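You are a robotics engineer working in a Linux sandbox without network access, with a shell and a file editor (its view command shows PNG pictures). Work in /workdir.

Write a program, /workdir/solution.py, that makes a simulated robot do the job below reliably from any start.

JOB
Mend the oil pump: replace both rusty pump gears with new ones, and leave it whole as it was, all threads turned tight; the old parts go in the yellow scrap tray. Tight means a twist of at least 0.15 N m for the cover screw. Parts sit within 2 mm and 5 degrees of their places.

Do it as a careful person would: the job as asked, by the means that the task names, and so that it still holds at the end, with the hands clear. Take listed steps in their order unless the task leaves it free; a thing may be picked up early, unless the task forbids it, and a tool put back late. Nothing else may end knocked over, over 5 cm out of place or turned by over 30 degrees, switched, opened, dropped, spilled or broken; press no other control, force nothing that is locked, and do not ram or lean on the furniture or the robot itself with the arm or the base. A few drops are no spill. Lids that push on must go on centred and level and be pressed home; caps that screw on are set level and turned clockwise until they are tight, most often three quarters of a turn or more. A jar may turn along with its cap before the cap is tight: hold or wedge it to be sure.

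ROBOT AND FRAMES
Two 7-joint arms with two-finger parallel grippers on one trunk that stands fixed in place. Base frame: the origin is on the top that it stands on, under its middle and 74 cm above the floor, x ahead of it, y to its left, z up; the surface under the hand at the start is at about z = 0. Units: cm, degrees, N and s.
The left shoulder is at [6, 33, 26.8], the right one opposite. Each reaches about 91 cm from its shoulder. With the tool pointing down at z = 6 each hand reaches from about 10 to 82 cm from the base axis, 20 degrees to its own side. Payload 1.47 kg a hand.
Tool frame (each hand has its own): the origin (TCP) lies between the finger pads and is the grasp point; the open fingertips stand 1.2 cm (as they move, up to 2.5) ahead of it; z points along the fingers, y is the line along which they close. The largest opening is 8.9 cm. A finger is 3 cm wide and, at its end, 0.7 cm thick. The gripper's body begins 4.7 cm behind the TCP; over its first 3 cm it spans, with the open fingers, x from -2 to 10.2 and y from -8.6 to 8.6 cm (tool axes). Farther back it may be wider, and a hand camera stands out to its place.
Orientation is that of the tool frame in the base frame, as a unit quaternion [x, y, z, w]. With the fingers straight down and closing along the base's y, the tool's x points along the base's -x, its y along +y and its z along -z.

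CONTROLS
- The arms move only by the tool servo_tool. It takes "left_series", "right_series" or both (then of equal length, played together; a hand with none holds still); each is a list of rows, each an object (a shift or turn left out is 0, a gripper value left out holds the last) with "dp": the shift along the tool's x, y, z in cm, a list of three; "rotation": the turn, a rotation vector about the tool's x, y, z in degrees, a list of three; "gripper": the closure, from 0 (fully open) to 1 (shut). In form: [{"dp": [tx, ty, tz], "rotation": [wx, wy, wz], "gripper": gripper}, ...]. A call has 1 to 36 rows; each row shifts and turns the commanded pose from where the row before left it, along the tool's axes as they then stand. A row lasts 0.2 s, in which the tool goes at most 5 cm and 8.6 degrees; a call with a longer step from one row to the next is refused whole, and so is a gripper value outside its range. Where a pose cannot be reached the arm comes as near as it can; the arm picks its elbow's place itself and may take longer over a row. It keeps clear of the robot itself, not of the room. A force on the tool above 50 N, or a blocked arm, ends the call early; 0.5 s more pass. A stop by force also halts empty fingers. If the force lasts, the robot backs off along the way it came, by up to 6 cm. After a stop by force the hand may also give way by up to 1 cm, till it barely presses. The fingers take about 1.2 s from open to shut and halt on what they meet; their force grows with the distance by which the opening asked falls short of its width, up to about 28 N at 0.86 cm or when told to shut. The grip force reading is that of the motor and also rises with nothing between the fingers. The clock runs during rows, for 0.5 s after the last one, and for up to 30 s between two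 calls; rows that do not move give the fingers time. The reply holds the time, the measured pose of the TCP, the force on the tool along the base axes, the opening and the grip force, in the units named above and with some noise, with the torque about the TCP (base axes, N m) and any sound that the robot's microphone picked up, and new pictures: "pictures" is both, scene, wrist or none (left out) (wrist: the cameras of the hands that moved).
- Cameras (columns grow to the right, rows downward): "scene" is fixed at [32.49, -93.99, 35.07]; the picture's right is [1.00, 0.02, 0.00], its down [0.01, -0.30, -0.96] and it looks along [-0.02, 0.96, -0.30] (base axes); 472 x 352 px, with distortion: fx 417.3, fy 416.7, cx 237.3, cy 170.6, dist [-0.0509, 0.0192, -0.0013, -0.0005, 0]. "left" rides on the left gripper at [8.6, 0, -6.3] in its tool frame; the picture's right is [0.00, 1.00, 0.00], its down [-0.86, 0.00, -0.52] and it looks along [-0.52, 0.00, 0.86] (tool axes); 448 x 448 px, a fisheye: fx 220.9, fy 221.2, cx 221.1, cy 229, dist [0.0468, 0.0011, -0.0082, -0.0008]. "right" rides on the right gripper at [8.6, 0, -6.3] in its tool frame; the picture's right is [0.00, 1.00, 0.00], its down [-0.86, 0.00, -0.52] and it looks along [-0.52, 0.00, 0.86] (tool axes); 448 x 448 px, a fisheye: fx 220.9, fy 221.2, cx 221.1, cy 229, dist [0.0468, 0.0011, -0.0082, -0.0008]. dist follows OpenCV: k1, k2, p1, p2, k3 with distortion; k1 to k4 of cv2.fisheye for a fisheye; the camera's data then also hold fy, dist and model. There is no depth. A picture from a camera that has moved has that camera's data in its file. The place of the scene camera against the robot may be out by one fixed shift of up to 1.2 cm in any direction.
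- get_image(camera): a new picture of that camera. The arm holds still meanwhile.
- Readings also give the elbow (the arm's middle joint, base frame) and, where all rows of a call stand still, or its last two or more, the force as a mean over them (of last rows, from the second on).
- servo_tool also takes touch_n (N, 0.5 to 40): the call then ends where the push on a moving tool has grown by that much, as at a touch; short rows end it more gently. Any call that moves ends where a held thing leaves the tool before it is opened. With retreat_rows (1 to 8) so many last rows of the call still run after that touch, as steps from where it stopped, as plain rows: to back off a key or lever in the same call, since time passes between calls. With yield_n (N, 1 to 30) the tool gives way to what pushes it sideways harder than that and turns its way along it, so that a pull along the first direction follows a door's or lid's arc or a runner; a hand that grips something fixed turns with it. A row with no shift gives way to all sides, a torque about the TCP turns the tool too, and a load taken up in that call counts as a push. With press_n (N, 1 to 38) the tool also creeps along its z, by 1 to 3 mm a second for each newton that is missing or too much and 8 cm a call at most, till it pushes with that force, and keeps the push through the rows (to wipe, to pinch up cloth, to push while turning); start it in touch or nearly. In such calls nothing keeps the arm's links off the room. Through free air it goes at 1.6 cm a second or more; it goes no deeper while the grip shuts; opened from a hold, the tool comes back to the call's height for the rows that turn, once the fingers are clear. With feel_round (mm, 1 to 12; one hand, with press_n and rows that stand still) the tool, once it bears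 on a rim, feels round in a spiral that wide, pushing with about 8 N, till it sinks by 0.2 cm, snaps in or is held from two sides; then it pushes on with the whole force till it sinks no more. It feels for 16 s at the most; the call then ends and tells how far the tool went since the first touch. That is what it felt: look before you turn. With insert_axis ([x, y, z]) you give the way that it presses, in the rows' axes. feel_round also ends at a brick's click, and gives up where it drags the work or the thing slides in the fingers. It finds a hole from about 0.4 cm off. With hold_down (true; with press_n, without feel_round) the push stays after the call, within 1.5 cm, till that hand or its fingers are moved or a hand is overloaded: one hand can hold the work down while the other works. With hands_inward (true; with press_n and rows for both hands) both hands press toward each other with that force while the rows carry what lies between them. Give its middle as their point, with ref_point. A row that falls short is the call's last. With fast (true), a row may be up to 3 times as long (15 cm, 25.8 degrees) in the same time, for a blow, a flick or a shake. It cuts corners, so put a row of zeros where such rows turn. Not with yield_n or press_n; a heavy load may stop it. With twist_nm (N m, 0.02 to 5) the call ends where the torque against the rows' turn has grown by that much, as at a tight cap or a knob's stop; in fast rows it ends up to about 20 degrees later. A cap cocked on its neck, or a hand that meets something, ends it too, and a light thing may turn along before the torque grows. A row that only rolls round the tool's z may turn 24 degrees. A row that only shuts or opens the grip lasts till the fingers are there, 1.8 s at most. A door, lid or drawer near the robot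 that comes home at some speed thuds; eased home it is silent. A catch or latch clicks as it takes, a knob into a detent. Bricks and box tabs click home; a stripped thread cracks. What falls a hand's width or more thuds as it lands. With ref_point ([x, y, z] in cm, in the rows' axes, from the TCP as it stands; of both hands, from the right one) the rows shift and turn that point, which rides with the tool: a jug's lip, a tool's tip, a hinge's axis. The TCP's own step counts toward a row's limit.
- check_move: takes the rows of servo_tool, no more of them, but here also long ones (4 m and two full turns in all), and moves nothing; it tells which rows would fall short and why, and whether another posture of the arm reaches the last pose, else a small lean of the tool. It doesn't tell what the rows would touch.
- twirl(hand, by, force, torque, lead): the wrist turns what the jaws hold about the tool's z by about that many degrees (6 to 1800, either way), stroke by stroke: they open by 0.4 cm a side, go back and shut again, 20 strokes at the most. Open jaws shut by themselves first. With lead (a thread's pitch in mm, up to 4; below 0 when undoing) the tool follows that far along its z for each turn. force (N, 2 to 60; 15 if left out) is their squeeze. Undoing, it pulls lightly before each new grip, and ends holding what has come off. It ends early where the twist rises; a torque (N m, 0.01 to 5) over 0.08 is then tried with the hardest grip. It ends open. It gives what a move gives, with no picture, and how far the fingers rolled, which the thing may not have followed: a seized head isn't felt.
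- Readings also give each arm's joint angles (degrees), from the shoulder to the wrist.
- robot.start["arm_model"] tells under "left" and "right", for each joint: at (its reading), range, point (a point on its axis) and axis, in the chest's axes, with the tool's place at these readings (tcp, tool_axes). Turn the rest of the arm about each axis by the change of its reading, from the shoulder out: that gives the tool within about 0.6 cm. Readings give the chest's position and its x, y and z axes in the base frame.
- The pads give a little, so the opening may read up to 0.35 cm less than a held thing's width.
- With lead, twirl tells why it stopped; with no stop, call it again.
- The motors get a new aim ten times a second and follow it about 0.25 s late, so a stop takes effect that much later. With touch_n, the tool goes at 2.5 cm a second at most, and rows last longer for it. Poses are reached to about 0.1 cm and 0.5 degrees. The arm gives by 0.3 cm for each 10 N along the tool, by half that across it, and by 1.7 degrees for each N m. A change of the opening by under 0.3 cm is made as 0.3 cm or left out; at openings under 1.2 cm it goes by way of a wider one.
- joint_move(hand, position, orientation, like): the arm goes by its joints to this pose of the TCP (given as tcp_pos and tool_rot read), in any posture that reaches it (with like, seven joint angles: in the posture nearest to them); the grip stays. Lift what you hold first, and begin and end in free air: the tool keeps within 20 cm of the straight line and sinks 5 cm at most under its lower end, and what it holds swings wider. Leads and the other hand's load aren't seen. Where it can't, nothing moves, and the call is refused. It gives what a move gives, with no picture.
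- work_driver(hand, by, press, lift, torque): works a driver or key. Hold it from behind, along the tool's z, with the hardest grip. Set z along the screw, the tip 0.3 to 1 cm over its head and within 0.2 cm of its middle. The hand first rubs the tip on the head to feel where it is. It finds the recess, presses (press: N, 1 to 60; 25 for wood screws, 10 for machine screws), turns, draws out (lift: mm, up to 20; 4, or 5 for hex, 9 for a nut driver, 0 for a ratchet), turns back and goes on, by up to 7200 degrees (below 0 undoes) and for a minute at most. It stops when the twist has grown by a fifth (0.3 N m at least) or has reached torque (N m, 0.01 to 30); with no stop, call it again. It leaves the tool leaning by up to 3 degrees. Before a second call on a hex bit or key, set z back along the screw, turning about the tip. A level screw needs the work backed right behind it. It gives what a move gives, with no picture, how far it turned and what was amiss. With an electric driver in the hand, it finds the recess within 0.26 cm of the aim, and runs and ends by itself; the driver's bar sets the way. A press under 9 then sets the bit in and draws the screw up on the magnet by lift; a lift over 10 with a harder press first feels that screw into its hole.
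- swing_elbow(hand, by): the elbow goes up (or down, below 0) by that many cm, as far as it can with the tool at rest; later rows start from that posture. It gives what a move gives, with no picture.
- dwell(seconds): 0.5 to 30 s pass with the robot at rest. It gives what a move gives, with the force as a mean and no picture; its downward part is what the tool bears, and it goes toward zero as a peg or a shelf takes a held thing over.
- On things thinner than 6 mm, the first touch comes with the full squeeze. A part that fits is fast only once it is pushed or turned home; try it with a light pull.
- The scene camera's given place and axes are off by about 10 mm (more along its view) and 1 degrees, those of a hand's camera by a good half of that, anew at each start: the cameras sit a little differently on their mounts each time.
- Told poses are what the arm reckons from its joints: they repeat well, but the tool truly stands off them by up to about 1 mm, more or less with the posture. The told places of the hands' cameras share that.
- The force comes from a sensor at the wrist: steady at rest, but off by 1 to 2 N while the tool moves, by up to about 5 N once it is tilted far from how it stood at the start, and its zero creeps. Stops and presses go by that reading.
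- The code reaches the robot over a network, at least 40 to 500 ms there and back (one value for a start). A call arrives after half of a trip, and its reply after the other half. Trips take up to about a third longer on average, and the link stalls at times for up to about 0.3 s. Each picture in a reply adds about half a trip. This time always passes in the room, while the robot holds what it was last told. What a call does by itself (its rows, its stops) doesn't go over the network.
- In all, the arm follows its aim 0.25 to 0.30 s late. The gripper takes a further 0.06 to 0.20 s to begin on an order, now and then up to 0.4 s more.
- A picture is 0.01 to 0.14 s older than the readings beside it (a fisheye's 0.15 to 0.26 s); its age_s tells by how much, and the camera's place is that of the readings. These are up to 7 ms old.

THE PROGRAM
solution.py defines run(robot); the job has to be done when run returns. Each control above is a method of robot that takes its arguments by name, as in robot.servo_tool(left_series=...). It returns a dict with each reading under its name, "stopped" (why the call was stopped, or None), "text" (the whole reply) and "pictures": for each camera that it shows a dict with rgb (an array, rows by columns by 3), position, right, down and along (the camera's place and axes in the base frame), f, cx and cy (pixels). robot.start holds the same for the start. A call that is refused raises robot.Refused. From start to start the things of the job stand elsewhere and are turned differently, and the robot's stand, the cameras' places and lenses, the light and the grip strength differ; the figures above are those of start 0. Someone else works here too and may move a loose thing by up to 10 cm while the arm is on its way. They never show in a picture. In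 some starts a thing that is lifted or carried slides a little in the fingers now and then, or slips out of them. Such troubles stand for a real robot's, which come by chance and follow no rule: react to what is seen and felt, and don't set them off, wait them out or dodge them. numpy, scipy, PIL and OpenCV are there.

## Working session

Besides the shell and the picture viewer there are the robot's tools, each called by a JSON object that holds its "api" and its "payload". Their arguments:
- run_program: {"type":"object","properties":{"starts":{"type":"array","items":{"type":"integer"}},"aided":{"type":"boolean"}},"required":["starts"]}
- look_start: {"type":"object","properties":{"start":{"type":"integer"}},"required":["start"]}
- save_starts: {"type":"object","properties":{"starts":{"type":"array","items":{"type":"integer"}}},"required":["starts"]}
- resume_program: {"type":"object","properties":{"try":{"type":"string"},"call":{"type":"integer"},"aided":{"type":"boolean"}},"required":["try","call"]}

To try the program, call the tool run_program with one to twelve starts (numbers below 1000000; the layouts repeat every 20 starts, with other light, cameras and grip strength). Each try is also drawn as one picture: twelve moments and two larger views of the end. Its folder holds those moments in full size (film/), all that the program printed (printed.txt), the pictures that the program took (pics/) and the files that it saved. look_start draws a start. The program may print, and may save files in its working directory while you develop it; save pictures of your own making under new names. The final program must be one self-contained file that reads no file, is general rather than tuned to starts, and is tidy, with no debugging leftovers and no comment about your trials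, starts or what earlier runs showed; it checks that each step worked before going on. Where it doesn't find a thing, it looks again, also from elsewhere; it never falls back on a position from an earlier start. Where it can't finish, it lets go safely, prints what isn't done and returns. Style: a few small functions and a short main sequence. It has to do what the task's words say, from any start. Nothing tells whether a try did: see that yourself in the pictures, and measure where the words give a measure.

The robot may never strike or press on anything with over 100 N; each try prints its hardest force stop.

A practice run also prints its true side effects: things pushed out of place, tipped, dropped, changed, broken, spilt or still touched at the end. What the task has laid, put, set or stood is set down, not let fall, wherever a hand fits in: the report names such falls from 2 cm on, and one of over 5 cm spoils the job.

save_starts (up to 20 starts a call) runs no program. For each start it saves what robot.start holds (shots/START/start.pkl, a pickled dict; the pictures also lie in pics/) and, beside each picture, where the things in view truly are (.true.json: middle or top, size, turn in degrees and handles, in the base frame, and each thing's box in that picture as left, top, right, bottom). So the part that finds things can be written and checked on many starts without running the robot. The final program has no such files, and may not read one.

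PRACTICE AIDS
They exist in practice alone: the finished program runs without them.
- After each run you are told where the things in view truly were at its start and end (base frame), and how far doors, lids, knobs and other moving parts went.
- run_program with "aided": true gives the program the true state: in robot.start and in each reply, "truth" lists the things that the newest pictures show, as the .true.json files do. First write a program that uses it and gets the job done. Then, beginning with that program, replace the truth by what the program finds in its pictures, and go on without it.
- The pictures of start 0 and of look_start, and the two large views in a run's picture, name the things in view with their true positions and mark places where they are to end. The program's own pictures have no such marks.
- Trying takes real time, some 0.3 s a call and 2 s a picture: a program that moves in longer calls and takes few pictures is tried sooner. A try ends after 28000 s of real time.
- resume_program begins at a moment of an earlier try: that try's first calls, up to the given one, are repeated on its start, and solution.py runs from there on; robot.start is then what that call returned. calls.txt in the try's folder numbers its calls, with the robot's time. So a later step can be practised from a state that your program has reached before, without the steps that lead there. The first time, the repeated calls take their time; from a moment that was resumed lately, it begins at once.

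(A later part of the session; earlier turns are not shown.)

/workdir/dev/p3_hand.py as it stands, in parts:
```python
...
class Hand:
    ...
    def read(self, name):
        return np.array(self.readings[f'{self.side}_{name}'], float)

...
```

```bash
cd /workdir && dev/lg 020_start8 "! seat" 14 10; echo;  dev/lg 020_start8 "> seat" 12 4; echo; dev/lg 020_start18 "> seat" 16 60 | grep -v "r 2 \[" | cut -c1-150; dev/lg 020_start18 "! seat" 0 10
```

```text
 359.9 #210 = lower r 7.32 slow=2.60 -> 1.95
 360.9 #211 r 2 [26.92,-23.79,9.60] h37.2 w 1.16 F [1.20,0.90,-1.90] Tz -0.02 
 362.7 #212 r 23 t3 [26.99,-23.79,9.18] h37.2 w 1.16 F [0.70,0.60,-1.90] Tz -0.01 STOP6 the force on the t
 362.7 #212 = lower r 7.32 slow=2.60 -> 1.86
 363.8 #213 r 2 [27.01,-23.91,9.45] h37.2 w 1.16 F [0.20,1.00,-2.00] Tz -0.01 
 365.3 #214 r 22 t3 [27.03,-23.90,9.16] h37.2 w 1.16 F [0.50,0.90,-2.10] Tz -0.01 STOP5 the force on the t
 365.3 #214 = lower r 7.32 slow=2.60 -> 1.84
 366.3 #215 r 2 [27.12,-23.96,9.43] h37.2 w 1.16 F [-2.10,2.30,-1.80] Tz -0.01 
 367.8 #216 r 22 t3 [27.16,-23.93,9.22] h37.2 w 1.16 F [-0.20,0.60,-2.30] Tz 0.00 STOP5 the force on the t
 367.8 #216 = lower r 7.32 slow=2.60 -> 1.90
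 368.8 #217 r 2 [27.21,-23.94,9.45] h37.2 w 1.16 F [-3.60,1.30,-1.60] Tz -0.01 
 370.4 #218 r 22 t3 [27.27,-23.96,9.20] h37.2 w 1.16 F [-2.60,2.40,-1.40] Tz 0.00 STOP5 the force on the t
 370.4 #218 = lower r 7.32 slow=2.60 -> 1.88
 371.4 #219 r 2 [27.42,-23.83,9.51] h37.2 w 1.16 F [-3.00,1.00,-1.70] Tz 0.01 
 371.4 #219 ! seat Trouble('a part would not go into its place')
 371.4 #219 ! fit_gear Trouble('a part would not go into its place')
 372.4 #220 r 2 [27.52,-23.83,14.48] h37.2 w 1.16 F [0.00,0.50,-2.10] Tz -0.01 
 375.3 #222 r 10 [24.40,-22.15,25.99] h-14.6 w 1.16 F [0.10,0.30,-1.90] Tz -0.01 
 376.3 #224 pic right new gear[27.2, -20.1, 3.7]y-168 new gear[24.3, -22.1, 21.9]y62T4
 380.0 #226 r 14 [26.58,-25.78,17.08] h75.0 w 1.16 F [-0.20,0.50,-1.60] Tz -0.01 
 381.1 #228 pic right new gear[26.5, -25.9, 12.5]y152T2
 387.4 #230 r 27 [29.45,-20.76,16.99] h225.0 w 1.16 F [-0.10,0.40,-2.10] Tz -0.01 
 388.4 #232 pic right new gear[29.6, -20.7, 12.5]y-58T2
 391.7 #234 r 12 [25.20,-20.82,17.01] h-45.0 w 1.16 F [-0.10,0.70,-1.90] Tz -0.01 
 392.7 #236 pic right new gear[25.1, -20.7, 12.5]y32T2

 274.5 #152 r 14 [31.68,-20.86,14.44] h15.2 w 2.32 F [0.10,0.50,-0.40] Tz -0.01 
 275.6 #154 pic right rusty gear[19.8, -56.3, 3.0]y-158
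 275.6 #154 = locate [,] M(3.7,steel) [ 36.5 -19.5] 3 0.15 arr(15,) 0.60 -> P([ 37.06 -20.15],25.34,0.83)
 275.6 #154 = locate [,] M(3.7,steel) [ 37.06 -20.15] 0.40 0.05 arr(15,) 0.50 -> P([ 37.07 -20.15],25.48,0.84)
 275.6 #154 < inspect P([ 37.07 -20.15],3.70,25.48,0)
 275.6 #154 < find_gear P([ 37.07 -20.15],3.70,25.48,0)
 275.6 #155 > take gear P([ 37.07 -20.15],3.70,25.48,0) G([ 37.07 -20.15],6.15,315.00,0.00)
 278.5 #156 r 8 [37.10,-20.19,14.46] h-45.0 w 2.32 F [0.10,0.20,-0.10] Tz -0.01 
 283.3 #157 r 12 t3 [37.04,-20.18,6.20] h-45.0 w 2.32 F [-0.20,0.50,0.40] Tz -0.02 STOP10 the force on the t
 283.3 #157 = lower r 6.15 beyond=0.50 -> 0.05
 284.6 #158 r 1 [37.06,-20.17,6.22] h-45.0 w 1.20 F [0.60,0.60,0.30] Tz -0.01 
 286.8 #159 r 7 t10 [37.05,-20.23,8.98] h-45.0 w 1.20 F [-0.10,0.30,-2.10] Tz -0.01 
 286.8 #159 > seat [ 27.16 -20.23] 4.80 arr(10,) 2.60
 288.6 #161 r 5 [27.12,-20.28,13.83] h-52.2 w 1.20 F [0.20,0.30,-2.00] Tz 0.00 
 293.5 #162 r 27 t3 [27.11,-20.26,8.68] h-52.2 w 1.20 F [0.10,0.60,-1.80] Tz -0.01 STOP16 the force on the t
 293.5 #162 = lower r 7.32 slow=2.60 -> 1.36
 294.5 #163 r 2 [27.27,-20.21,8.95] h-52.2 w 1.20 F [-0.50,0.30,-2.20] Tz -0.01 

 276.8 #139 > fit_gear 0
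 276.8 #139 > find_gear 
 276.8 #139 > inspect [23.5 -2. ]
 280.7 #141 r 13 [20.97,2.40,14.46] h-59.9 w 2.31 F [-0.20,-0.40,-0.20] Tz 0.01 
 286.1 #145 r 14 [20.00,-5.55,14.51] h45.0 w 2.31 F [0.30,0.20,0.10] Tz 0.01 
 287.3 #147 pic right rusty gear[26.4, -42.9, 3.0]y-131
 287.3 #147 = locate [,] M(3.7,steel) [23.5 -2. ] 3 0.15 arr(15,) 0.60 -> P([23.29 -2.7 ],-3.00,0.75)
 287.3 #147 = locate [,] M(3.7,steel) [23.29 -2.7 ] 0.40 0.05 arr(15,) 0.50 -> P([23.29 -2.69],-3.00,0.83)
 287.3 #147 < inspect P([23.29 -2.69],3.70,-3.00,0)
 287.3 #147 < find_gear P([23.29 -2.69],3.70,-3.00,0)
 287.3 #148 > take gear P([23.29 -2.69],3.70,-3.00,0) G([23.29 -2.69],6.15,90.00,0.00)
 290.1 #149 r 6 [23.31,-2.65,14.46] h90.3 w 2.31 F [0.00,0.20,-0.30] Tz 0.00 
 295.0 #150 r 12 t3 [23.29,-2.64,6.23] h90.1 w 2.31 F [0.20,-0.20,0.60] Tz 0.01 STOP9 the force on the t
 295.0 #150 = lower r 6.15 beyond=0.50 -> 0.08
 296.5 #151 r 1 [23.29,-2.65,6.24] h90.1 w 1.20 F [0.30,-0.10,0.40] Tz 0.01 
 298.9 #152 r 7 t10 [23.30,-2.72,9.03] h90.1 w 1.20 F [0.60,0.00,-1.70] Tz -0.01 
 298.9 #152 > seat [ 27.18 -10.27] 4.80 arr(10,) 2.60
 300.9 #154 r 4 [27.15,-10.25,13.80] h75.2 w 1.20 F [0.20,0.40,-1.90] Tz 0.00 
 305.8 #155 r 27 t3 [27.20,-10.21,8.58] h75.3 w 1.20 F [0.20,0.50,-2.00] Tz 0.01 STOP15 the force on the t
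 305.8 #155 = lower r 7.34 slow=2.60 -> 1.24
 308.7 #157 r 17 t3 [27.30,-10.19,8.66] h75.3 w 1.20 F [-0.10,0.10,-1.00] Tz 0.00 STOP5 the force on the t
 308.7 #157 = lower r 7.34 slow=2.60 -> 1.32
 311.5 #159 r 17 t3 [27.24,-10.10,8.64] h75.3 w 1.20 F [0.10,0.30,-1.90] Tz 0.00 STOP5 the force on the t
 311.5 #159 = lower r 7.34 slow=2.60 -> 1.30
 314.4 #161 r 17 t3 [27.14,-10.14,8.65] h75.3 w 1.20 F [0.50,0.30,-1.80] Tz 0.00 STOP5 the force on the t
 314.4 #161 = lower r 7.34 slow=2.60 -> 1.31
 318.0 #163 r 17 t3 [27.12,-10.22,8.13] h75.3 w 1.20 F [1.60,0.60,-2.40] Tz 0.01 STOP9 the force on the t
 318.0 #163 = lower r 7.34 slow=2.60 -> 0.79
 320.6 #165 r 13 t3 [27.14,-10.29,8.25] h75.3 w 1.20 F [1.10,1.50,-2.40] Tz 0.00 STOP4 the force on the t
 320.6 #165 = lower r 7.34 slow=2.60 -> 0.91
 323.3 #167 r 14 t3 [27.21,-10.34,8.31] h74.9 w 1.20 F [-0.80,1.20,-2.30] Tz 0.01 STOP4 the force on the t
 323.3 #167 = lower r 7.34 slow=2.60 -> 0.97
 326.3 #169 r 15 t3 [27.35,-10.21,8.08] h74.8 w 1.15 F [-1.20,-0.50,-1.80] Tz 0.00 STOP6 the force on the t
 326.3 #169 = lower r 7.34 slow=2.60 -> 0.74
 329.1 #171 r 13 t3 [27.31,-10.06,8.15] h75.0 w 1.15 F [-0.50,0.00,-2.10] Tz 0.01 STOP4 the force on the t
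 329.1 #171 = lower r 7.34 slow=2.60 -> 0.81
 331.4 #173 r 13 t3 [27.26,-10.05,8.46] h75.0 w 1.15 F [-0.30,-0.50,-1.80] Tz 0.01 STOP3 the force on the t
 331.4 #173 = lower r 7.34 slow=2.60 -> 1.12
 333.8 #175 r 16 t3 [27.13,-10.03,8.71] h75.0 w 1.15 F [0.50,-0.40,-1.90] Tz 0.01 STOP3 the force on the t
 333.8 #175 = lower r 7.34 slow=2.60 -> 1.37
 336.8 #177 r 18 t3 [27.08,-10.10,8.73] h75.0 w 1.15 F [2.30,-0.40,-2.20] Tz 0.01 STOP6 the force on the t
 336.8 #177 = lower r 7.34 slow=2.60 -> 1.39
 339.4 #179 r 18 t3 [27.07,-10.24,8.96] h74.9 w 1.15 F [2.00,1.50,-2.10] Tz -0.02 STOP3 the force on the t
 339.4 #179 = lower r 7.34 slow=2.60 -> 1.62
 342.2 #181 r 20 t3 [27.11,-10.44,9.06] h74.9 w 1.15 F [2.60,0.30,-2.50] Tz 0.01 STOP4 the force on the t
 342.2 #181 = lower r 7.34 slow=2.60 -> 1.72
 345.3 #183 r 21 t3 [27.16,-10.52,8.89] h74.9 w 1.15 F [0.30,0.20,-2.20] Tz 0.01 STOP6 the force on the t
 345.3 #183 = lower r 7.34 slow=2.60 -> 1.55
 348.2 #185 r 19 t3 [27.29,-10.45,8.88] h74.9 w 1.15 F [0.10,0.20,-2.30] Tz 0.01 STOP5 the force on the t
 348.2 #185 = lower r 7.34 slow=2.60 -> 1.54
 349.5 #186 ! seat Trouble('a part would not go into its place')
 349.5 #186 ! fit_gear Trouble('a part would not go into its place')
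 353.8 #189 r 11 [24.38,-11.98,25.95] h14.9 w 1.15 F [0.50,0.00,-2.10] Tz 0.00 
 355.0 #191 pic right new gear[24.4, -12.0, 22.3]y169T1
 358.3 #193 r 10 [26.47,-14.08,16.94] h75.0 w 1.15 F [0.10,0.00,-2.20] Tz 0.01 
 359.5 #195 pic right new gear[26.5, -14.1, 13.3]y-131T1
 363.9 #197 r 15 [30.25,-10.37,17.01] h195.2 w 1.15 F [0.30,-0.30,-2.00] Tz 0.00 
 365.1 #199 pic right new gear[30.2, -10.4, 13.3]y-11T1
 371.9 #201 r 27 [24.45,-10.40,17.01] h-14.9 w 1.15 F [0.20,0.20,-2.20] Tz 0.00 
 373.1 #203 pic right new gear[24.5, -10.4, 13.3]y139T1
 349.5 #186 ! seat Trouble('a part would not go into its place')
 349.5 #186 ! fit_gear Trouble('a part would not go into its place')
 350.6 #187 r 2 [27.42,-10.40,14.47] h75.5 w 1.15 F [0.60,0.20,-2.40] Tz 0.00 
 353.8 #189 r 11 [24.38,-11.98,25.95] h14.9 w 1.15 F [0.50,0.00,-2.10] Tz 0.00 
 355.0 #191 pic right new gear[24.4, -12.0, 22.3]y169T1
 358.3 #193 r 10 [26.47,-14.08,16.94] h75.0 w 1.15 F [0.10,0.00,-2.20] Tz 0.01 
 359.5 #195 pic right new gear[26.5, -14.1, 13.3]y-131T1
 363.9 #197 r 15 [30.25,-10.37,17.01] h195.2 w 1.15 F [0.30,-0.30,-2.00] Tz 0.00 
 365.1 #199 pic right new gear[30.2, -10.4, 13.3]y-11T1
 371.9 #201 r 27 [24.45,-10.40,17.01] h-14.9 w 1.15 F [0.20,0.20,-2.20] Tz 0.00 
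 373.1 #203 pic right new gear[24.5, -10.4, 13.3]y139T1
```

```bash
cd /workdir && cat > dev/seats.py <<'E'
import re,sys,glob
for d in sorted(glob.glob(f'/workdir/runs/{sys.argv[1]}_*'),key=lambda s:int(s.split('start')[1])):
    L=open(d+'/log.txt').read().split('\n'); out=[]; cur=None; cal=[]
    for l in L:
        m=re.search(r'calibrate.*-> P\(\[(.*?)\],(.*?),(\d+)',l)
        if m: cal.append(' '.join(m[1].split())+' n'+m[3])
        m=re.search(r'> seat +\[(.*?)\] ([\d.]+)',l)
        if m: cur=[{'4.80':'G','5.70':'C','11.00':'K'}.get(m[2],m[2])]; out.append(cur)
        elif cur is not None:
            m=re.search(r'= lower .*-> (\S+)',l)
            if m: cur.append('%.1f'%float(m[1]))
            if '< seat' in l or '! seat' in l: cur+=['!'*('!' in l)]; cur=None
    print(d.split('/')[-1],cal,' | '.join(' '.join(c[:9]+c[9:][-1:]) for c in out))
E
python3 dev/seats.py 020; python3 dev/seats.py 019; dev/lg 020_start16 "> take_key" 0 60 | grep -v locate | cut -c1-260; dev/lg 020_start17 "> run_in" 0 70 | grep -v "w 2.[12]\| r 1 \| l 1 " | cut -c1-170 | head -40
```

```text
020_start0 ['27.17 -11.97 n26', '27.26 -12.04 n26'] G 1.3 1.4 1.4 0.0  | G !
020_start1 ['22.22 13.02 n26'] G 0.0  | G 0.0  | C 0.1  | K 2.8 2.8 2.8 2.7 -0.0 
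020_start3 ['22.14 12.98 n26', '22.23 13.01 n27'] G 2.1 2.2 2.2 1.3 0.0  | G 1.3 1.3 1.4 1.4 1.3 1.3 0.1  | C 0.1  | K -0.0 
020_start5 ['27.18 -11.96 n26'] G 0.0  | G 1.9 1.3 1.4 1.4 1.4 1.5 0.0  | C 0.1  | K -0.0 
020_start6 ['17.16 -12. n27'] G 0.1  | G 0.3  | C 0.1  | K -0.0 
020_start7 ['22.21 -21.98 n25'] G 0.0  | G 0.0  | C 0.1  | K 3.1 0.4 0.4 0.4 0.4 0.4 0.4 0.4 
020_start8 ['27.17 -21.98 n25'] G 1.4 1.4 0.1  | G 2.0 2.4 2.3 2.3 1.8 1.7 1.8 1.8 !
020_start9 ['27.12 7.98 n26', '27.29 8.01 n25'] G 0.0 
020_start10 ['27.18 -22.03 n25'] G 0.0  | G 0.0  | C 1.2 1.3 1.3 0.1  | K -0.0 
020_start16 ['27.24 -16.99 n25'] G 1.4 1.5 1.3 1.3 0.0  | G 2.0 2.1 2.0 1.4 1.4 0.1  | C 1.2 1.3 1.3 1.2 0.1  | K !
020_start17 ['27.14 7.95 n27', '27.29 8.04 n25'] G 1.7 2.0 0.1  | G 0.1  | C 1.3 1.3 1.3 0.1 
020_start18 ['27.18 -12.02 n26'] G 1.2 1.3 1.3 1.3 0.8 0.9 1.0 0.7 !
019_start2 ['27.21 27.94 n24'] 
019_start4 ['27.18 -11.99 n26'] G -0.0  | G 0.0  | C 0.1 
019_start9 ['27.12 8. n26'] 
019_start11 ['22.2 -12.03 n26'] G 0.0  | G 0.0  | C 0.1 
 599.9 #304 > take_key 
 599.9 #304 > refind M(11.0,red) P([44.71 -0.96],-26.32,0.95) 26
 603.7 #306 r 9 [50.70,-4.50,25.99] h150.2 w 2.20 F [-0.10,0.40,0.20] Tz 0.00 
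 604.9 #308 < refind P([43.53 -1.08],-26.81,0.97)
 607.1 #310 r 3 [49.55,-4.63,19.98] h150.2 w 2.20 F [0.10,0.40,0.30] Tz 0.00 
 612.4 #314 r 14 [38.57,-6.09,19.98] h44.8 w 2.20 F [-0.10,0.20,0.10] Tz 0.01 
 613.5 #317 > take key P([43.49 -1.09],11.00,-26.91,0) G([43.49 -1.09],11.40,63.09,0.00)
 616.2 #318 r 5 [43.44,-1.11,14.49] h62.9 w 3.60 F [0.20,0.40,0.50] Tz 0.00 
 618.8 #319 r 6 t3 [43.49,-1.12,11.44] h62.9 w 3.60 F [0.00,0.30,0.30] Tz 0.00 
 618.8 #319 = lower r 11.40 beyond=0.00 -> 0.00
 620.2 #320 r 1 [43.49,-1.12,11.42] h62.9 w 1.80 F [0.00,0.20,0.30] Tz 0.01 
 623.3 #321 r 7 t10 [43.48,-1.08,14.10] h62.9 w 1.80 F [0.10,0.30,-0.30] Tz 0.00 
 623.3 #321 < take_key P([43.49 -1.09],-26.91,0.94)
 623.3 #321 > drive [3.50,-3.10]
 626.2 #322 r 7 [30.79,-20.00,19.68] h87.6 w 1.80 F [0.10,0.30,-0.50] Tz 0.00 
 627.4 #324 pic right red hex key[30.8, -20.0, 12.6]y-92
 628.5 #325 r 1 [30.95,-19.96,18.76] h87.6 w 1.80 F [-1.60,-0.50,10.20] Tz -0.01 
 651.1 #326 work_ r 0 {'hand': 'right', 'by': 2200, 'press': 10, 'lift': 5, 'torque': 0.35} [30.58,-20.07,18.40] h59.2 w 1.80 F [-0.20,0.00,0.50] Tz 0.01 turned: 4.0 / stopped: the twist has grown
 653.4 #327 r 7 t10 [30.54,-20.13,21.25] h59.2 w 1.80 F [-0.20,0.20,-0.20] Tz 0.00 
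 653.4 #327 > drive [-3.50,3.10]
 655.5 #328 r 7 [23.67,-13.96,19.66] h107.2 w 1.80 F [0.00,0.20,-0.20] Tz 0.01 
 656.7 #330 pic right cover screw[30.7, -20.1, 5.4]y125 red hex key[23.5, -14.1, 12.6]y-73T2
 657.9 #331 r 1 [23.83,-13.82,18.83] h107.2 w 1.84 F [-1.00,-1.40,12.40] Tz 0.01 
 680.5 #332 work_ r 0 {'hand': 'right', 'by': 2200, 'press': 10, 'lift': 5, 'torque': 0.35} [23.43,-13.93,18.37] h56.7 w 1.84 F [0.20,0.50,1.40] Tz 0.01 turned: 34.0 / stopped: the twist has grown
 682.9 #333 r 7 t10 [23.43,-13.93,21.26] h56.7 w 1.84 F [-0.10,0.10,-0.40] Tz 0.00 
 682.9 #333 > seat [43.49 -1.09] 11.00 [-26.91] 3.00
 685.5 #335 r 7 [43.54,-1.14,19.57] h63.0 w 0.00 F [0.00,0.20,0.40] Tz 0.01 heard: thud / STOP7 the held thing lef
 685.5 #335 ! seat Slipped('a part slipped out of the fingers')
 686.4 #336 r 1 [43.48,-1.18,21.46] h63.0 w 0.00 F [-0.10,0.10,0.00] Tz 0.01 STOP1 the held thing lef
 531.6 #270 > run_in [3.50,-3.10]
 531.6 #270 > over_screw [3.50,-3.10] 140
 542.2 #272 = lower l 8.35 slow=1.40 beyond=0 -> 0.00
 547.1 #274 l 12 {'twist_nm': 0.22} [30.69,4.92,8.26] h171.1 w 1.33 F [-3.10,-0.60,3.10] Tz 0.00 
 555.8 #277 l 12 {'twist_nm': 0.22} [30.65,4.94,8.24] h171.1 w 1.30 F [-2.80,-0.90,3.00] Tz 0.06 
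 564.7 #280 l 12 {'twist_nm': 0.22} [30.68,4.92,8.24] h170.9 w 1.30 F [-3.00,-0.40,3.50] Tz 0.01 
 573.6 #283 l 12 {'twist_nm': 0.22} [30.62,4.93,8.25] h171.1 w 1.30 F [-3.60,-0.50,4.00] Tz 0.00 
 582.4 #286 l 12 {'twist_nm': 0.22} [30.63,4.94,8.27] h171.1 w 1.33 F [-3.00,0.00,4.00] Tz -0.01 
 592.3 #289 l 12 {'twist_nm': 0.22} [30.84,4.92,8.24] h171.5 w 1.33 F [0.00,-2.80,2.20] Tz 0.03 
 602.4 #292 l 12 {'twist_nm': 0.22} [30.81,4.91,8.25] h171.2 w 1.33 F [0.00,-0.50,3.20] Tz 0.08 
 607.3 #294 < run_in False
 607.3 #294 > run_in [-3.50,3.10]
 607.3 #294 > over_screw [-3.50,3.10] 140
 613.6 #296 = lower l 8.35 slow=1.40 beyond=0 -> 0.34
 613.6 #296 ! over_screw Trouble('the fingers did not get round a screw')
 613.6 #296 ! run_in Trouble('the fingers did not get round a screw')
 613.6 #296 > run_in [3.50,-3.10]
 613.6 #296 > over_screw [3.50,-3.10] 140
 620.5 #298 = lower l 8.35 slow=1.40 beyond=0 -> 0.00
 627.2 #300 l 12 {'twist_nm': 0.22} [30.77,4.91,8.26] h171.6 w 1.30 F [-0.10,-2.80,2.60] Tz 0.08 
 637.7 #303 l 12 {'twist_nm': 0.22} [30.80,4.92,8.25] h171.6 w 1.30 F [-0.50,-2.70,2.60] Tz 0.08 
 647.8 #306 l 12 {'twist_nm': 0.22} [30.80,4.92,8.25] h171.5 w 1.30 F [-0.70,-3.10,2.60] Tz 0.07 
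 657.9 #309 l 12 {'twist_nm': 0.22} [30.86,4.90,8.42] h171.6 w 1.30 F [0.30,0.70,7.00] Tz 0.10 
 668.4 #312 l 12 {'twist_nm': 0.22} [30.83,4.91,8.25] h171.3 w 1.30 F [2.40,-2.10,1.90] Tz 0.10 
 678.5 #315 l 12 {'twist_nm': 0.22} [30.78,4.90,8.25] h171.4 w 1.30 F [-0.30,-3.20,2.40] Tz 0.11 
 687.8 #318 l 12 {'twist_nm': 0.22} [30.71,4.93,8.48] h245.3 w 1.19 F [0.80,0.50,2.30] Tz 0.07 STOP10 the torque grew by
 692.1 #320 < run_in True
 692.1 #320 > run_in [-3.50,3.10]
 692.1 #320 > over_screw [-3.50,3.10] 140
 698.2 #322 = lower l 8.35 slow=1.40 beyond=0 -> 0.49
 698.2 #322 ! over_screw Trouble('the fingers did not get round a screw')
 698.2 #322 ! run_in Trouble('the fingers did not get round a screw')
 698.2 #322 > run_in [3.50,-3.10]
```

```bash
cd /workdir; cat dev/p1_base.py; cat dev/p2_vision.py
```

```text
"""Mend the oil pump: swap its two rusty gears for new ones and screw the cover down again."""
from collections import namedtuple
from contextlib import suppress

import cv2
import numpy as np
from scipy import ndimage
from scipy.optimize import least_squares
from scipy.spatial import cKDTree
from scipy.spatial.transform import Rotation

# The parts, in cm. Places on the pump are counted from its middle; its long side is its y.
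BOLTS = [(5.5, 7.4), (5.5, -7.4), (-5.5, -7.4), (-5.5, 7.4)]
SCREWS = [(3.5, -3.1), (-3.5, 3.1)]
SHAFTS = [(0, 1.75), (0, -1.75)]
BOLT_TOP, HOUSING_TOP, GEAR_TOP, TRAY_FLOOR, KEY_TOP, LEAFLET_SLOPE = 1.25, 4.8, 3.7, 0.4, 11.0, 2.75
COVER_THICK, HEAD_HIGH, PITCH = 0.9, 0.8, 0.125
STUB, STUB_WIDTH, GEAR_THICK, TOOTH = 1.5, 1.2, 2.2, 36.
GEAR_MIDDLE = {0: 2.6, 46: 2.24, 90: 2.08}      # its height for each lean at which a gear comes to rest
HOVER = 14.5    # at this height of the TCP the empty hand clears everything on the bench
TIP = 2.45      # the nearly shut fingertips stand this far ahead of the TCP

Pose = namedtuple('Pose', 'xy turn score', defaults=[0., 1.])
Kind = namedtuple('Kind', 'name width below')     # how wide it is gripped, and how far it goes below its top face
Part = namedtuple('Part', 'xy z turn lean', defaults=[0])   # the middle of its top face; it leans towards its turn
GEAR, COVER, HEX_KEY = Kind('gear', 1.2, 3.7), Kind('cover', 2.1, 1.4), Kind('key', 1.8, 10.6)


class Trouble(Exception):
    """A step did not work out."""


def wrap(angle, period=360.):
    return (angle + period / 2) % period - period / 2


def unit(angle):
    return np.stack([np.cos(np.radians(angle)), np.sin(np.radians(angle))], -1)


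def bearing(v):
    return np.degrees(np.arctan2(v[1], v[0]))


def apart(a, b):
    return np.linalg.norm(np.subtract(a, b), axis=-1)


def raised(xy, z):
    xy = np.asarray(xy, float)
    return np.concatenate([xy, np.broadcast_to(z, xy.shape[:-1])[..., None]], -1)


def placed(points, pose):
    """Points of a thing's own frame in the base frame."""
    points = np.array(points, float)
    points[..., :2] = pose.xy + points[..., :1] * unit(pose.turn) + points[..., 1:2] * unit(pose.turn + 90)
    return points


# ---------------------------------------------------------------- pictures

class View:
    """A hand camera's picture. `fix` corrects the camera's mount (shift, turn) and is shared by its views."""

    def __init__(self, picture, fix):
        self.picture, self.fix = picture, fix
        u, _, vt = np.linalg.svd(np.array([picture[k] for k in ('right', 'down', 'along')], float).T)
        self.told_axes = u @ vt
        tone = np.log(picture['rgb'] + np.float32(6))
        samples = tone[40:270:4, 70:380:4].reshape(-1, 3)
        table = np.median(samples, 0)
        for width in (.2, .12, .08):
            off = samples - table
            table = np.median(samples[np.ptp(off, axis=1) <= max(width, np.percentile(np.ptp(off, axis=1), 20))], 0)
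        self.tone = tone - table    # log colour, zero on the bare table

    @property
    def origin(self):
        return self.picture['position'] + self.told_axes @ self.fix[:3]

    def project(self, points):
        pic = self.picture
        axes = self.told_axes @ Rotation.from_rotvec(self.fix[3:], degrees=True).as_matrix()
        q = (points - self.origin) @ axes
        radius = np.hypot(q[..., 0], q[..., 1]) + 1e-9
        theta = np.arctan2(radius, q[..., 2])
        scale = theta * np.polyval([*pic['dist'][::-1], 1], theta ** 2) / radius
        return q[..., :2] * scale[..., None] * [pic['f'], pic['fy']] + [pic['cx'], pic['cy']]

    def cast(self, points, z):
        """Where the rays through these points meet the level z."""
        rays = points - self.origin
        return self.origin[:2] + rays[..., :2] * ((z - self.origin[2]) / rays[..., 2:])

    def sample(self, cue, points, last_row=280):
        """A colour cue at a grid of points, and which of them the picture shows clear of the fingers."""
        u, v = np.moveaxis(self.project(points), -1, 0).astype(np.float32)
        seen = (np.hypot(u - self.picture['cx'], v - self.picture['cy']) < 245) & (abs(u - 224) < 220)
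        return cv2.remap(cue(*cv2.split(self.tone)), u, v, cv2.INTER_CUBIC), seen & (v > 3) & (v < last_row)


def steel(r, g, b):
    return np.clip(b, -.6, 1.)


def slate(r, g, b):
    return np.clip(b - r, 0, .5) * 2 * np.clip(1 - 2 * g, 0, 1)


def yellow(r, g, b):
    return np.clip((g - b - .3) * 3, 0, 1)


def red(r, g, b):
    return np.clip((r - g - .15) * 3, 0, 1)


def wood(r, g, b):
    return np.clip((g - b - .03) * 12, 0, 1) * np.clip(g * 6, 0, 1) * (1 - yellow(r, g, b))


def dark(r, g, b):
    return np.clip(-g, -.3, 1.2)


def bare(r, g, b):
    return np.float32((abs(b - r) < .17) & (abs(g - r) < .13) & (g - b < .08) & (g > -.7) & (g < .45))


def grid(xy, half, step):
    ticks = np.arange(-round(half / step), round(half / step) + 1) * step
    return xy + np.stack(np.meshgrid(ticks, ticks), -1)


# ---------------------------------------------------------------- what things look like
# A model is a level to match on, a radius, a colour cue, and shaded flat faces in the order to paint them.

Model = namedtuple('Model', 'level radius cue faces')


def disc(xy, radius, z):
    return raised(xy + radius * unit(np.arange(0, 360, 15)), z)


def slab(half_x, half_y, z):
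    return raised([(half_x, half_y), (half_x, -half_y), (-half_x, -half_y), (-half_x, half_y)], z)


def teeth(z):
    flank = np.array([(1.35, -11), (1.75, -8), (2.15, -2), (2.15, 2), (1.75, 8), (1.35, 11)])
    return raised(np.concatenate([flank[:, :1] * unit(flank[:, 1] + TOOTH * k) for k in range(10)]), z)


def stadium(z):
    arc = 3.25 * unit(np.arange(0, 181, 15)) + SHAFTS[0]
    return raised(np.concatenate([arc, -arc]), z)


def gear_model(level, cue=steel):
    return Model(level, 2.4, cue, [(teeth(level), 1)])


def prism(outline, low, high):
    ring = np.roll(outline, -1, 0)
    return [np.concatenate([raised([a, b], low), raised([b, a], high)]) for a, b in zip(outline, ring)]


def toppled_model(lean, spin, cue=steel):
    """A gear on the table whose axis leans towards its x. Only flanks that face up mirror the light."""
    tip_over, level = Rotation.from_euler('zy', [spin, lean], degrees=True), GEAR_MIDDLE[lean]
    half, stub = GEAR_THICK / 2, disc((0, 0), STUB_WIDTH / 2, 0)[::2, :2]
    flank = .7 if lean == 90 else 0
    pieces = []
    for outline, low, high, shades in [(stub, -half - STUB, -half, [.8]), (stub, half, half + STUB, [.8]),
                                       (teeth(0)[:, :2], -half, half, [flank, flank, 1, flank, flank, 0])]:
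        sides = prism(outline, low, high) + [raised(outline[::-1], low), raised(outline, high)]
        sides = [tip_over.apply(side) + (0, 0, level) for side in sides]
        pieces.append((sides, [*np.resize(shades, len(outline)), .7, .7], np.array([side.mean(0) for side in sides]),
                       np.array([np.cross(side, np.roll(side, -1, 0)).sum(0) for side in sides])))

    def faces(view, pose):
        eye = placed(view.origin - [*pose.xy, 0], Pose(0, -pose.turn))
        for sides, shades, middles, normals in sorted(pieces, key=lambda piece: -apart(piece[2].mean(0), eye)):
            facing = np.sum((eye - middles) * normals, 1) > 0
            order = np.r_[np.argsort(-apart(middles[:-2], eye)), -2, -1]
            yield from ((sides[i], shades[i]) for i in order if facing[i])

    return Model(level, 3.4, cue, faces)


def cover_model(foot):
    top = foot + COVER_THICK
    return Model(top, 6.4, steel, [(stadium(top), 1)] + [(disc(s, 1.05, top), 1) for s in SCREWS]
                 + [(disc(s, .65, top + h), -.5) for s in SCREWS for h in (.5, .9, 1.3)])


PLATE = Model(.8, 12.5, slate, [(slab(6.5, 8.4, .8), 1), (stadium(5), .3)])
BOLT = Model(BOLT_TOP, .85, steel, [(disc((0, 0), .5, BOLT_TOP), 1)])
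TRAY = Model(3., 12., yellow, [(slab(6.5, 8.5, 3.), 1)])
BOARD = Model(3.2, 10.5, wood, [(slab(6.5, 7., 3.2), 1)])
KEY = Model(KEY_TOP, 5., red, [(face, 1) for face in
                               [slab(.85, 3.75, KEY_TOP)] + prism(slab(.85, 3.75, 0)[:, :2], 9.1, KEY_TOP)])


def locate(views, model, xy, reach, step, turns=(0.,), edge=None):
    """The pose within reach of xy at which the model fits the views best.

    The views are redrawn as maps of the model's level; `edge` keeps only detail finer than that."""
    def detail(image, seen):
        def blur(sigma):
            return cv2.GaussianBlur(image * seen, (0, 0), sigma) / (cv2.GaussianBlur(seen, (0, 0), sigma) + 1e-4)
        return (blur(.8) - blur((edge or model.radius) / step)) * seen

    n, m = round(model.radius / step), round(reach / step)
    scores, weight = np.zeros((len(turns), 2 * m + 1, 2 * m + 1)), 1e-6
    for view in views:
        image, seen = view.sample(model.cue, raised(grid(xy, (n + m) * step, step), model.level))
        seen = seen.astype(np.float32)
        image = detail(image, seen)
        round_window = np.float32(apart(grid(0, n, 1), 0) <= n)
        power = cv2.matchTemplate(image ** 2, round_window, cv2.TM_CCORR)
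        share = cv2.matchTemplate(seen, round_window, cv2.TM_CCORR) / round_window.sum()
        share = np.clip(share * 2 - 1, 0, 1)
        weight = weight + share
        for score, turn in zip(scores, turns):
            pattern = paint(view, model, Pose(np.array(xy), turn), n, step)
            pattern = detail(pattern, np.ones_like(pattern)) * round_window
            score += share * cv2.matchTemplate(image, pattern, cv2.TM_CCORR) / (
                np.sqrt(np.maximum(power, 0) + 1e-3 * round_window.sum()) * np.linalg.norm(pattern))
    scores /= np.maximum(weight, 1)
    best = np.unravel_index(scores.argmax(), scores.shape)
    t, row, column = [i + summit(scores[best[:k] + (slice(None),) + best[k + 1:]], i) for k, i in enumerate(best)]
    return Pose(xy + (np.array([column, row]) - m) * step, np.interp(t, range(len(turns)), turns), scores[best])


def paint(view, model, pose, n, step):
    """The model as this view would show it on a map of 2n + 1 cells a side."""
    canvas = np.zeros((4 * (2 * n + 1),) * 2, np.float32)
    for corners, shade in model.faces(view, pose) if callable(model.faces) else model.faces:
        cells = (view.cast(placed(corners, pose), model.level) - pose.xy) / step + n
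        cv2.fillPoly(canvas, [np.int32(np.round((cells * 4 + 1.5) * 16))], float(shade), shift=4)
    return cv2.resize(canvas, (2 * n + 1,) * 2, interpolation=cv2.INTER_AREA)


def summit(values, i):
    """How far the true peak lies from the highest sample."""
    if not 0 < i < len(values) - 1:
        return 0.
    a, b, c = values[i - 1:i + 2]
    return (a - c) / (2 * (a - 2 * b + c) - 1e-12)


def spot_bolts(view, pump, reach):
    """The plate's bolts that the view shows: their numbers and pixels."""
    found = []
    for i, xy in enumerate(placed(BOLTS, pump)):
        over_rim = view.cast(raised(xy, BOLT_TOP), HOUSING_TOP + COVER_THICK)
        body = [(SHAFTS, 3.9), (SCREWS, 1.9)]
        if all(apart(placed(middles, pump), over_rim).min() > radius for middles, radius in body):
            bolt = locate([view], BOLT, xy, reach, .05)
            if bolt.score > .6:
                found.append((i, view.project(raised(bolt.xy, BOLT_TOP))))
    return found


def calibrate(views, pump):
    """Fit the camera's mount (kept in the views' fix) and the pump's pose to the bolts in several views."""
    fix = views[0].fix

    def misses(x):
        fix[:] = x[:6]
        bolts = raised(placed(BOLTS, Pose(x[6:8], x[8])), BOLT_TOP)
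        return np.concatenate([view.project(bolts[i]) - pixel for view, i, pixel in marks] + [x[:6] * .1])

    for reach in (1.5, .8, .3):
        marks = [(view, *mark) for view in views for mark in spot_bolts(view, pump, reach)]
        x = least_squares(misses, [*fix, *pump.xy, pump.turn], loss='cauchy', f_scale=4 * reach).x
        good = np.sum(apart(misses(x)[:-6].reshape(-1, 2), 0) < 1.5)
        pump = Pose(x[6:8], x[8], good)
    return pump
```

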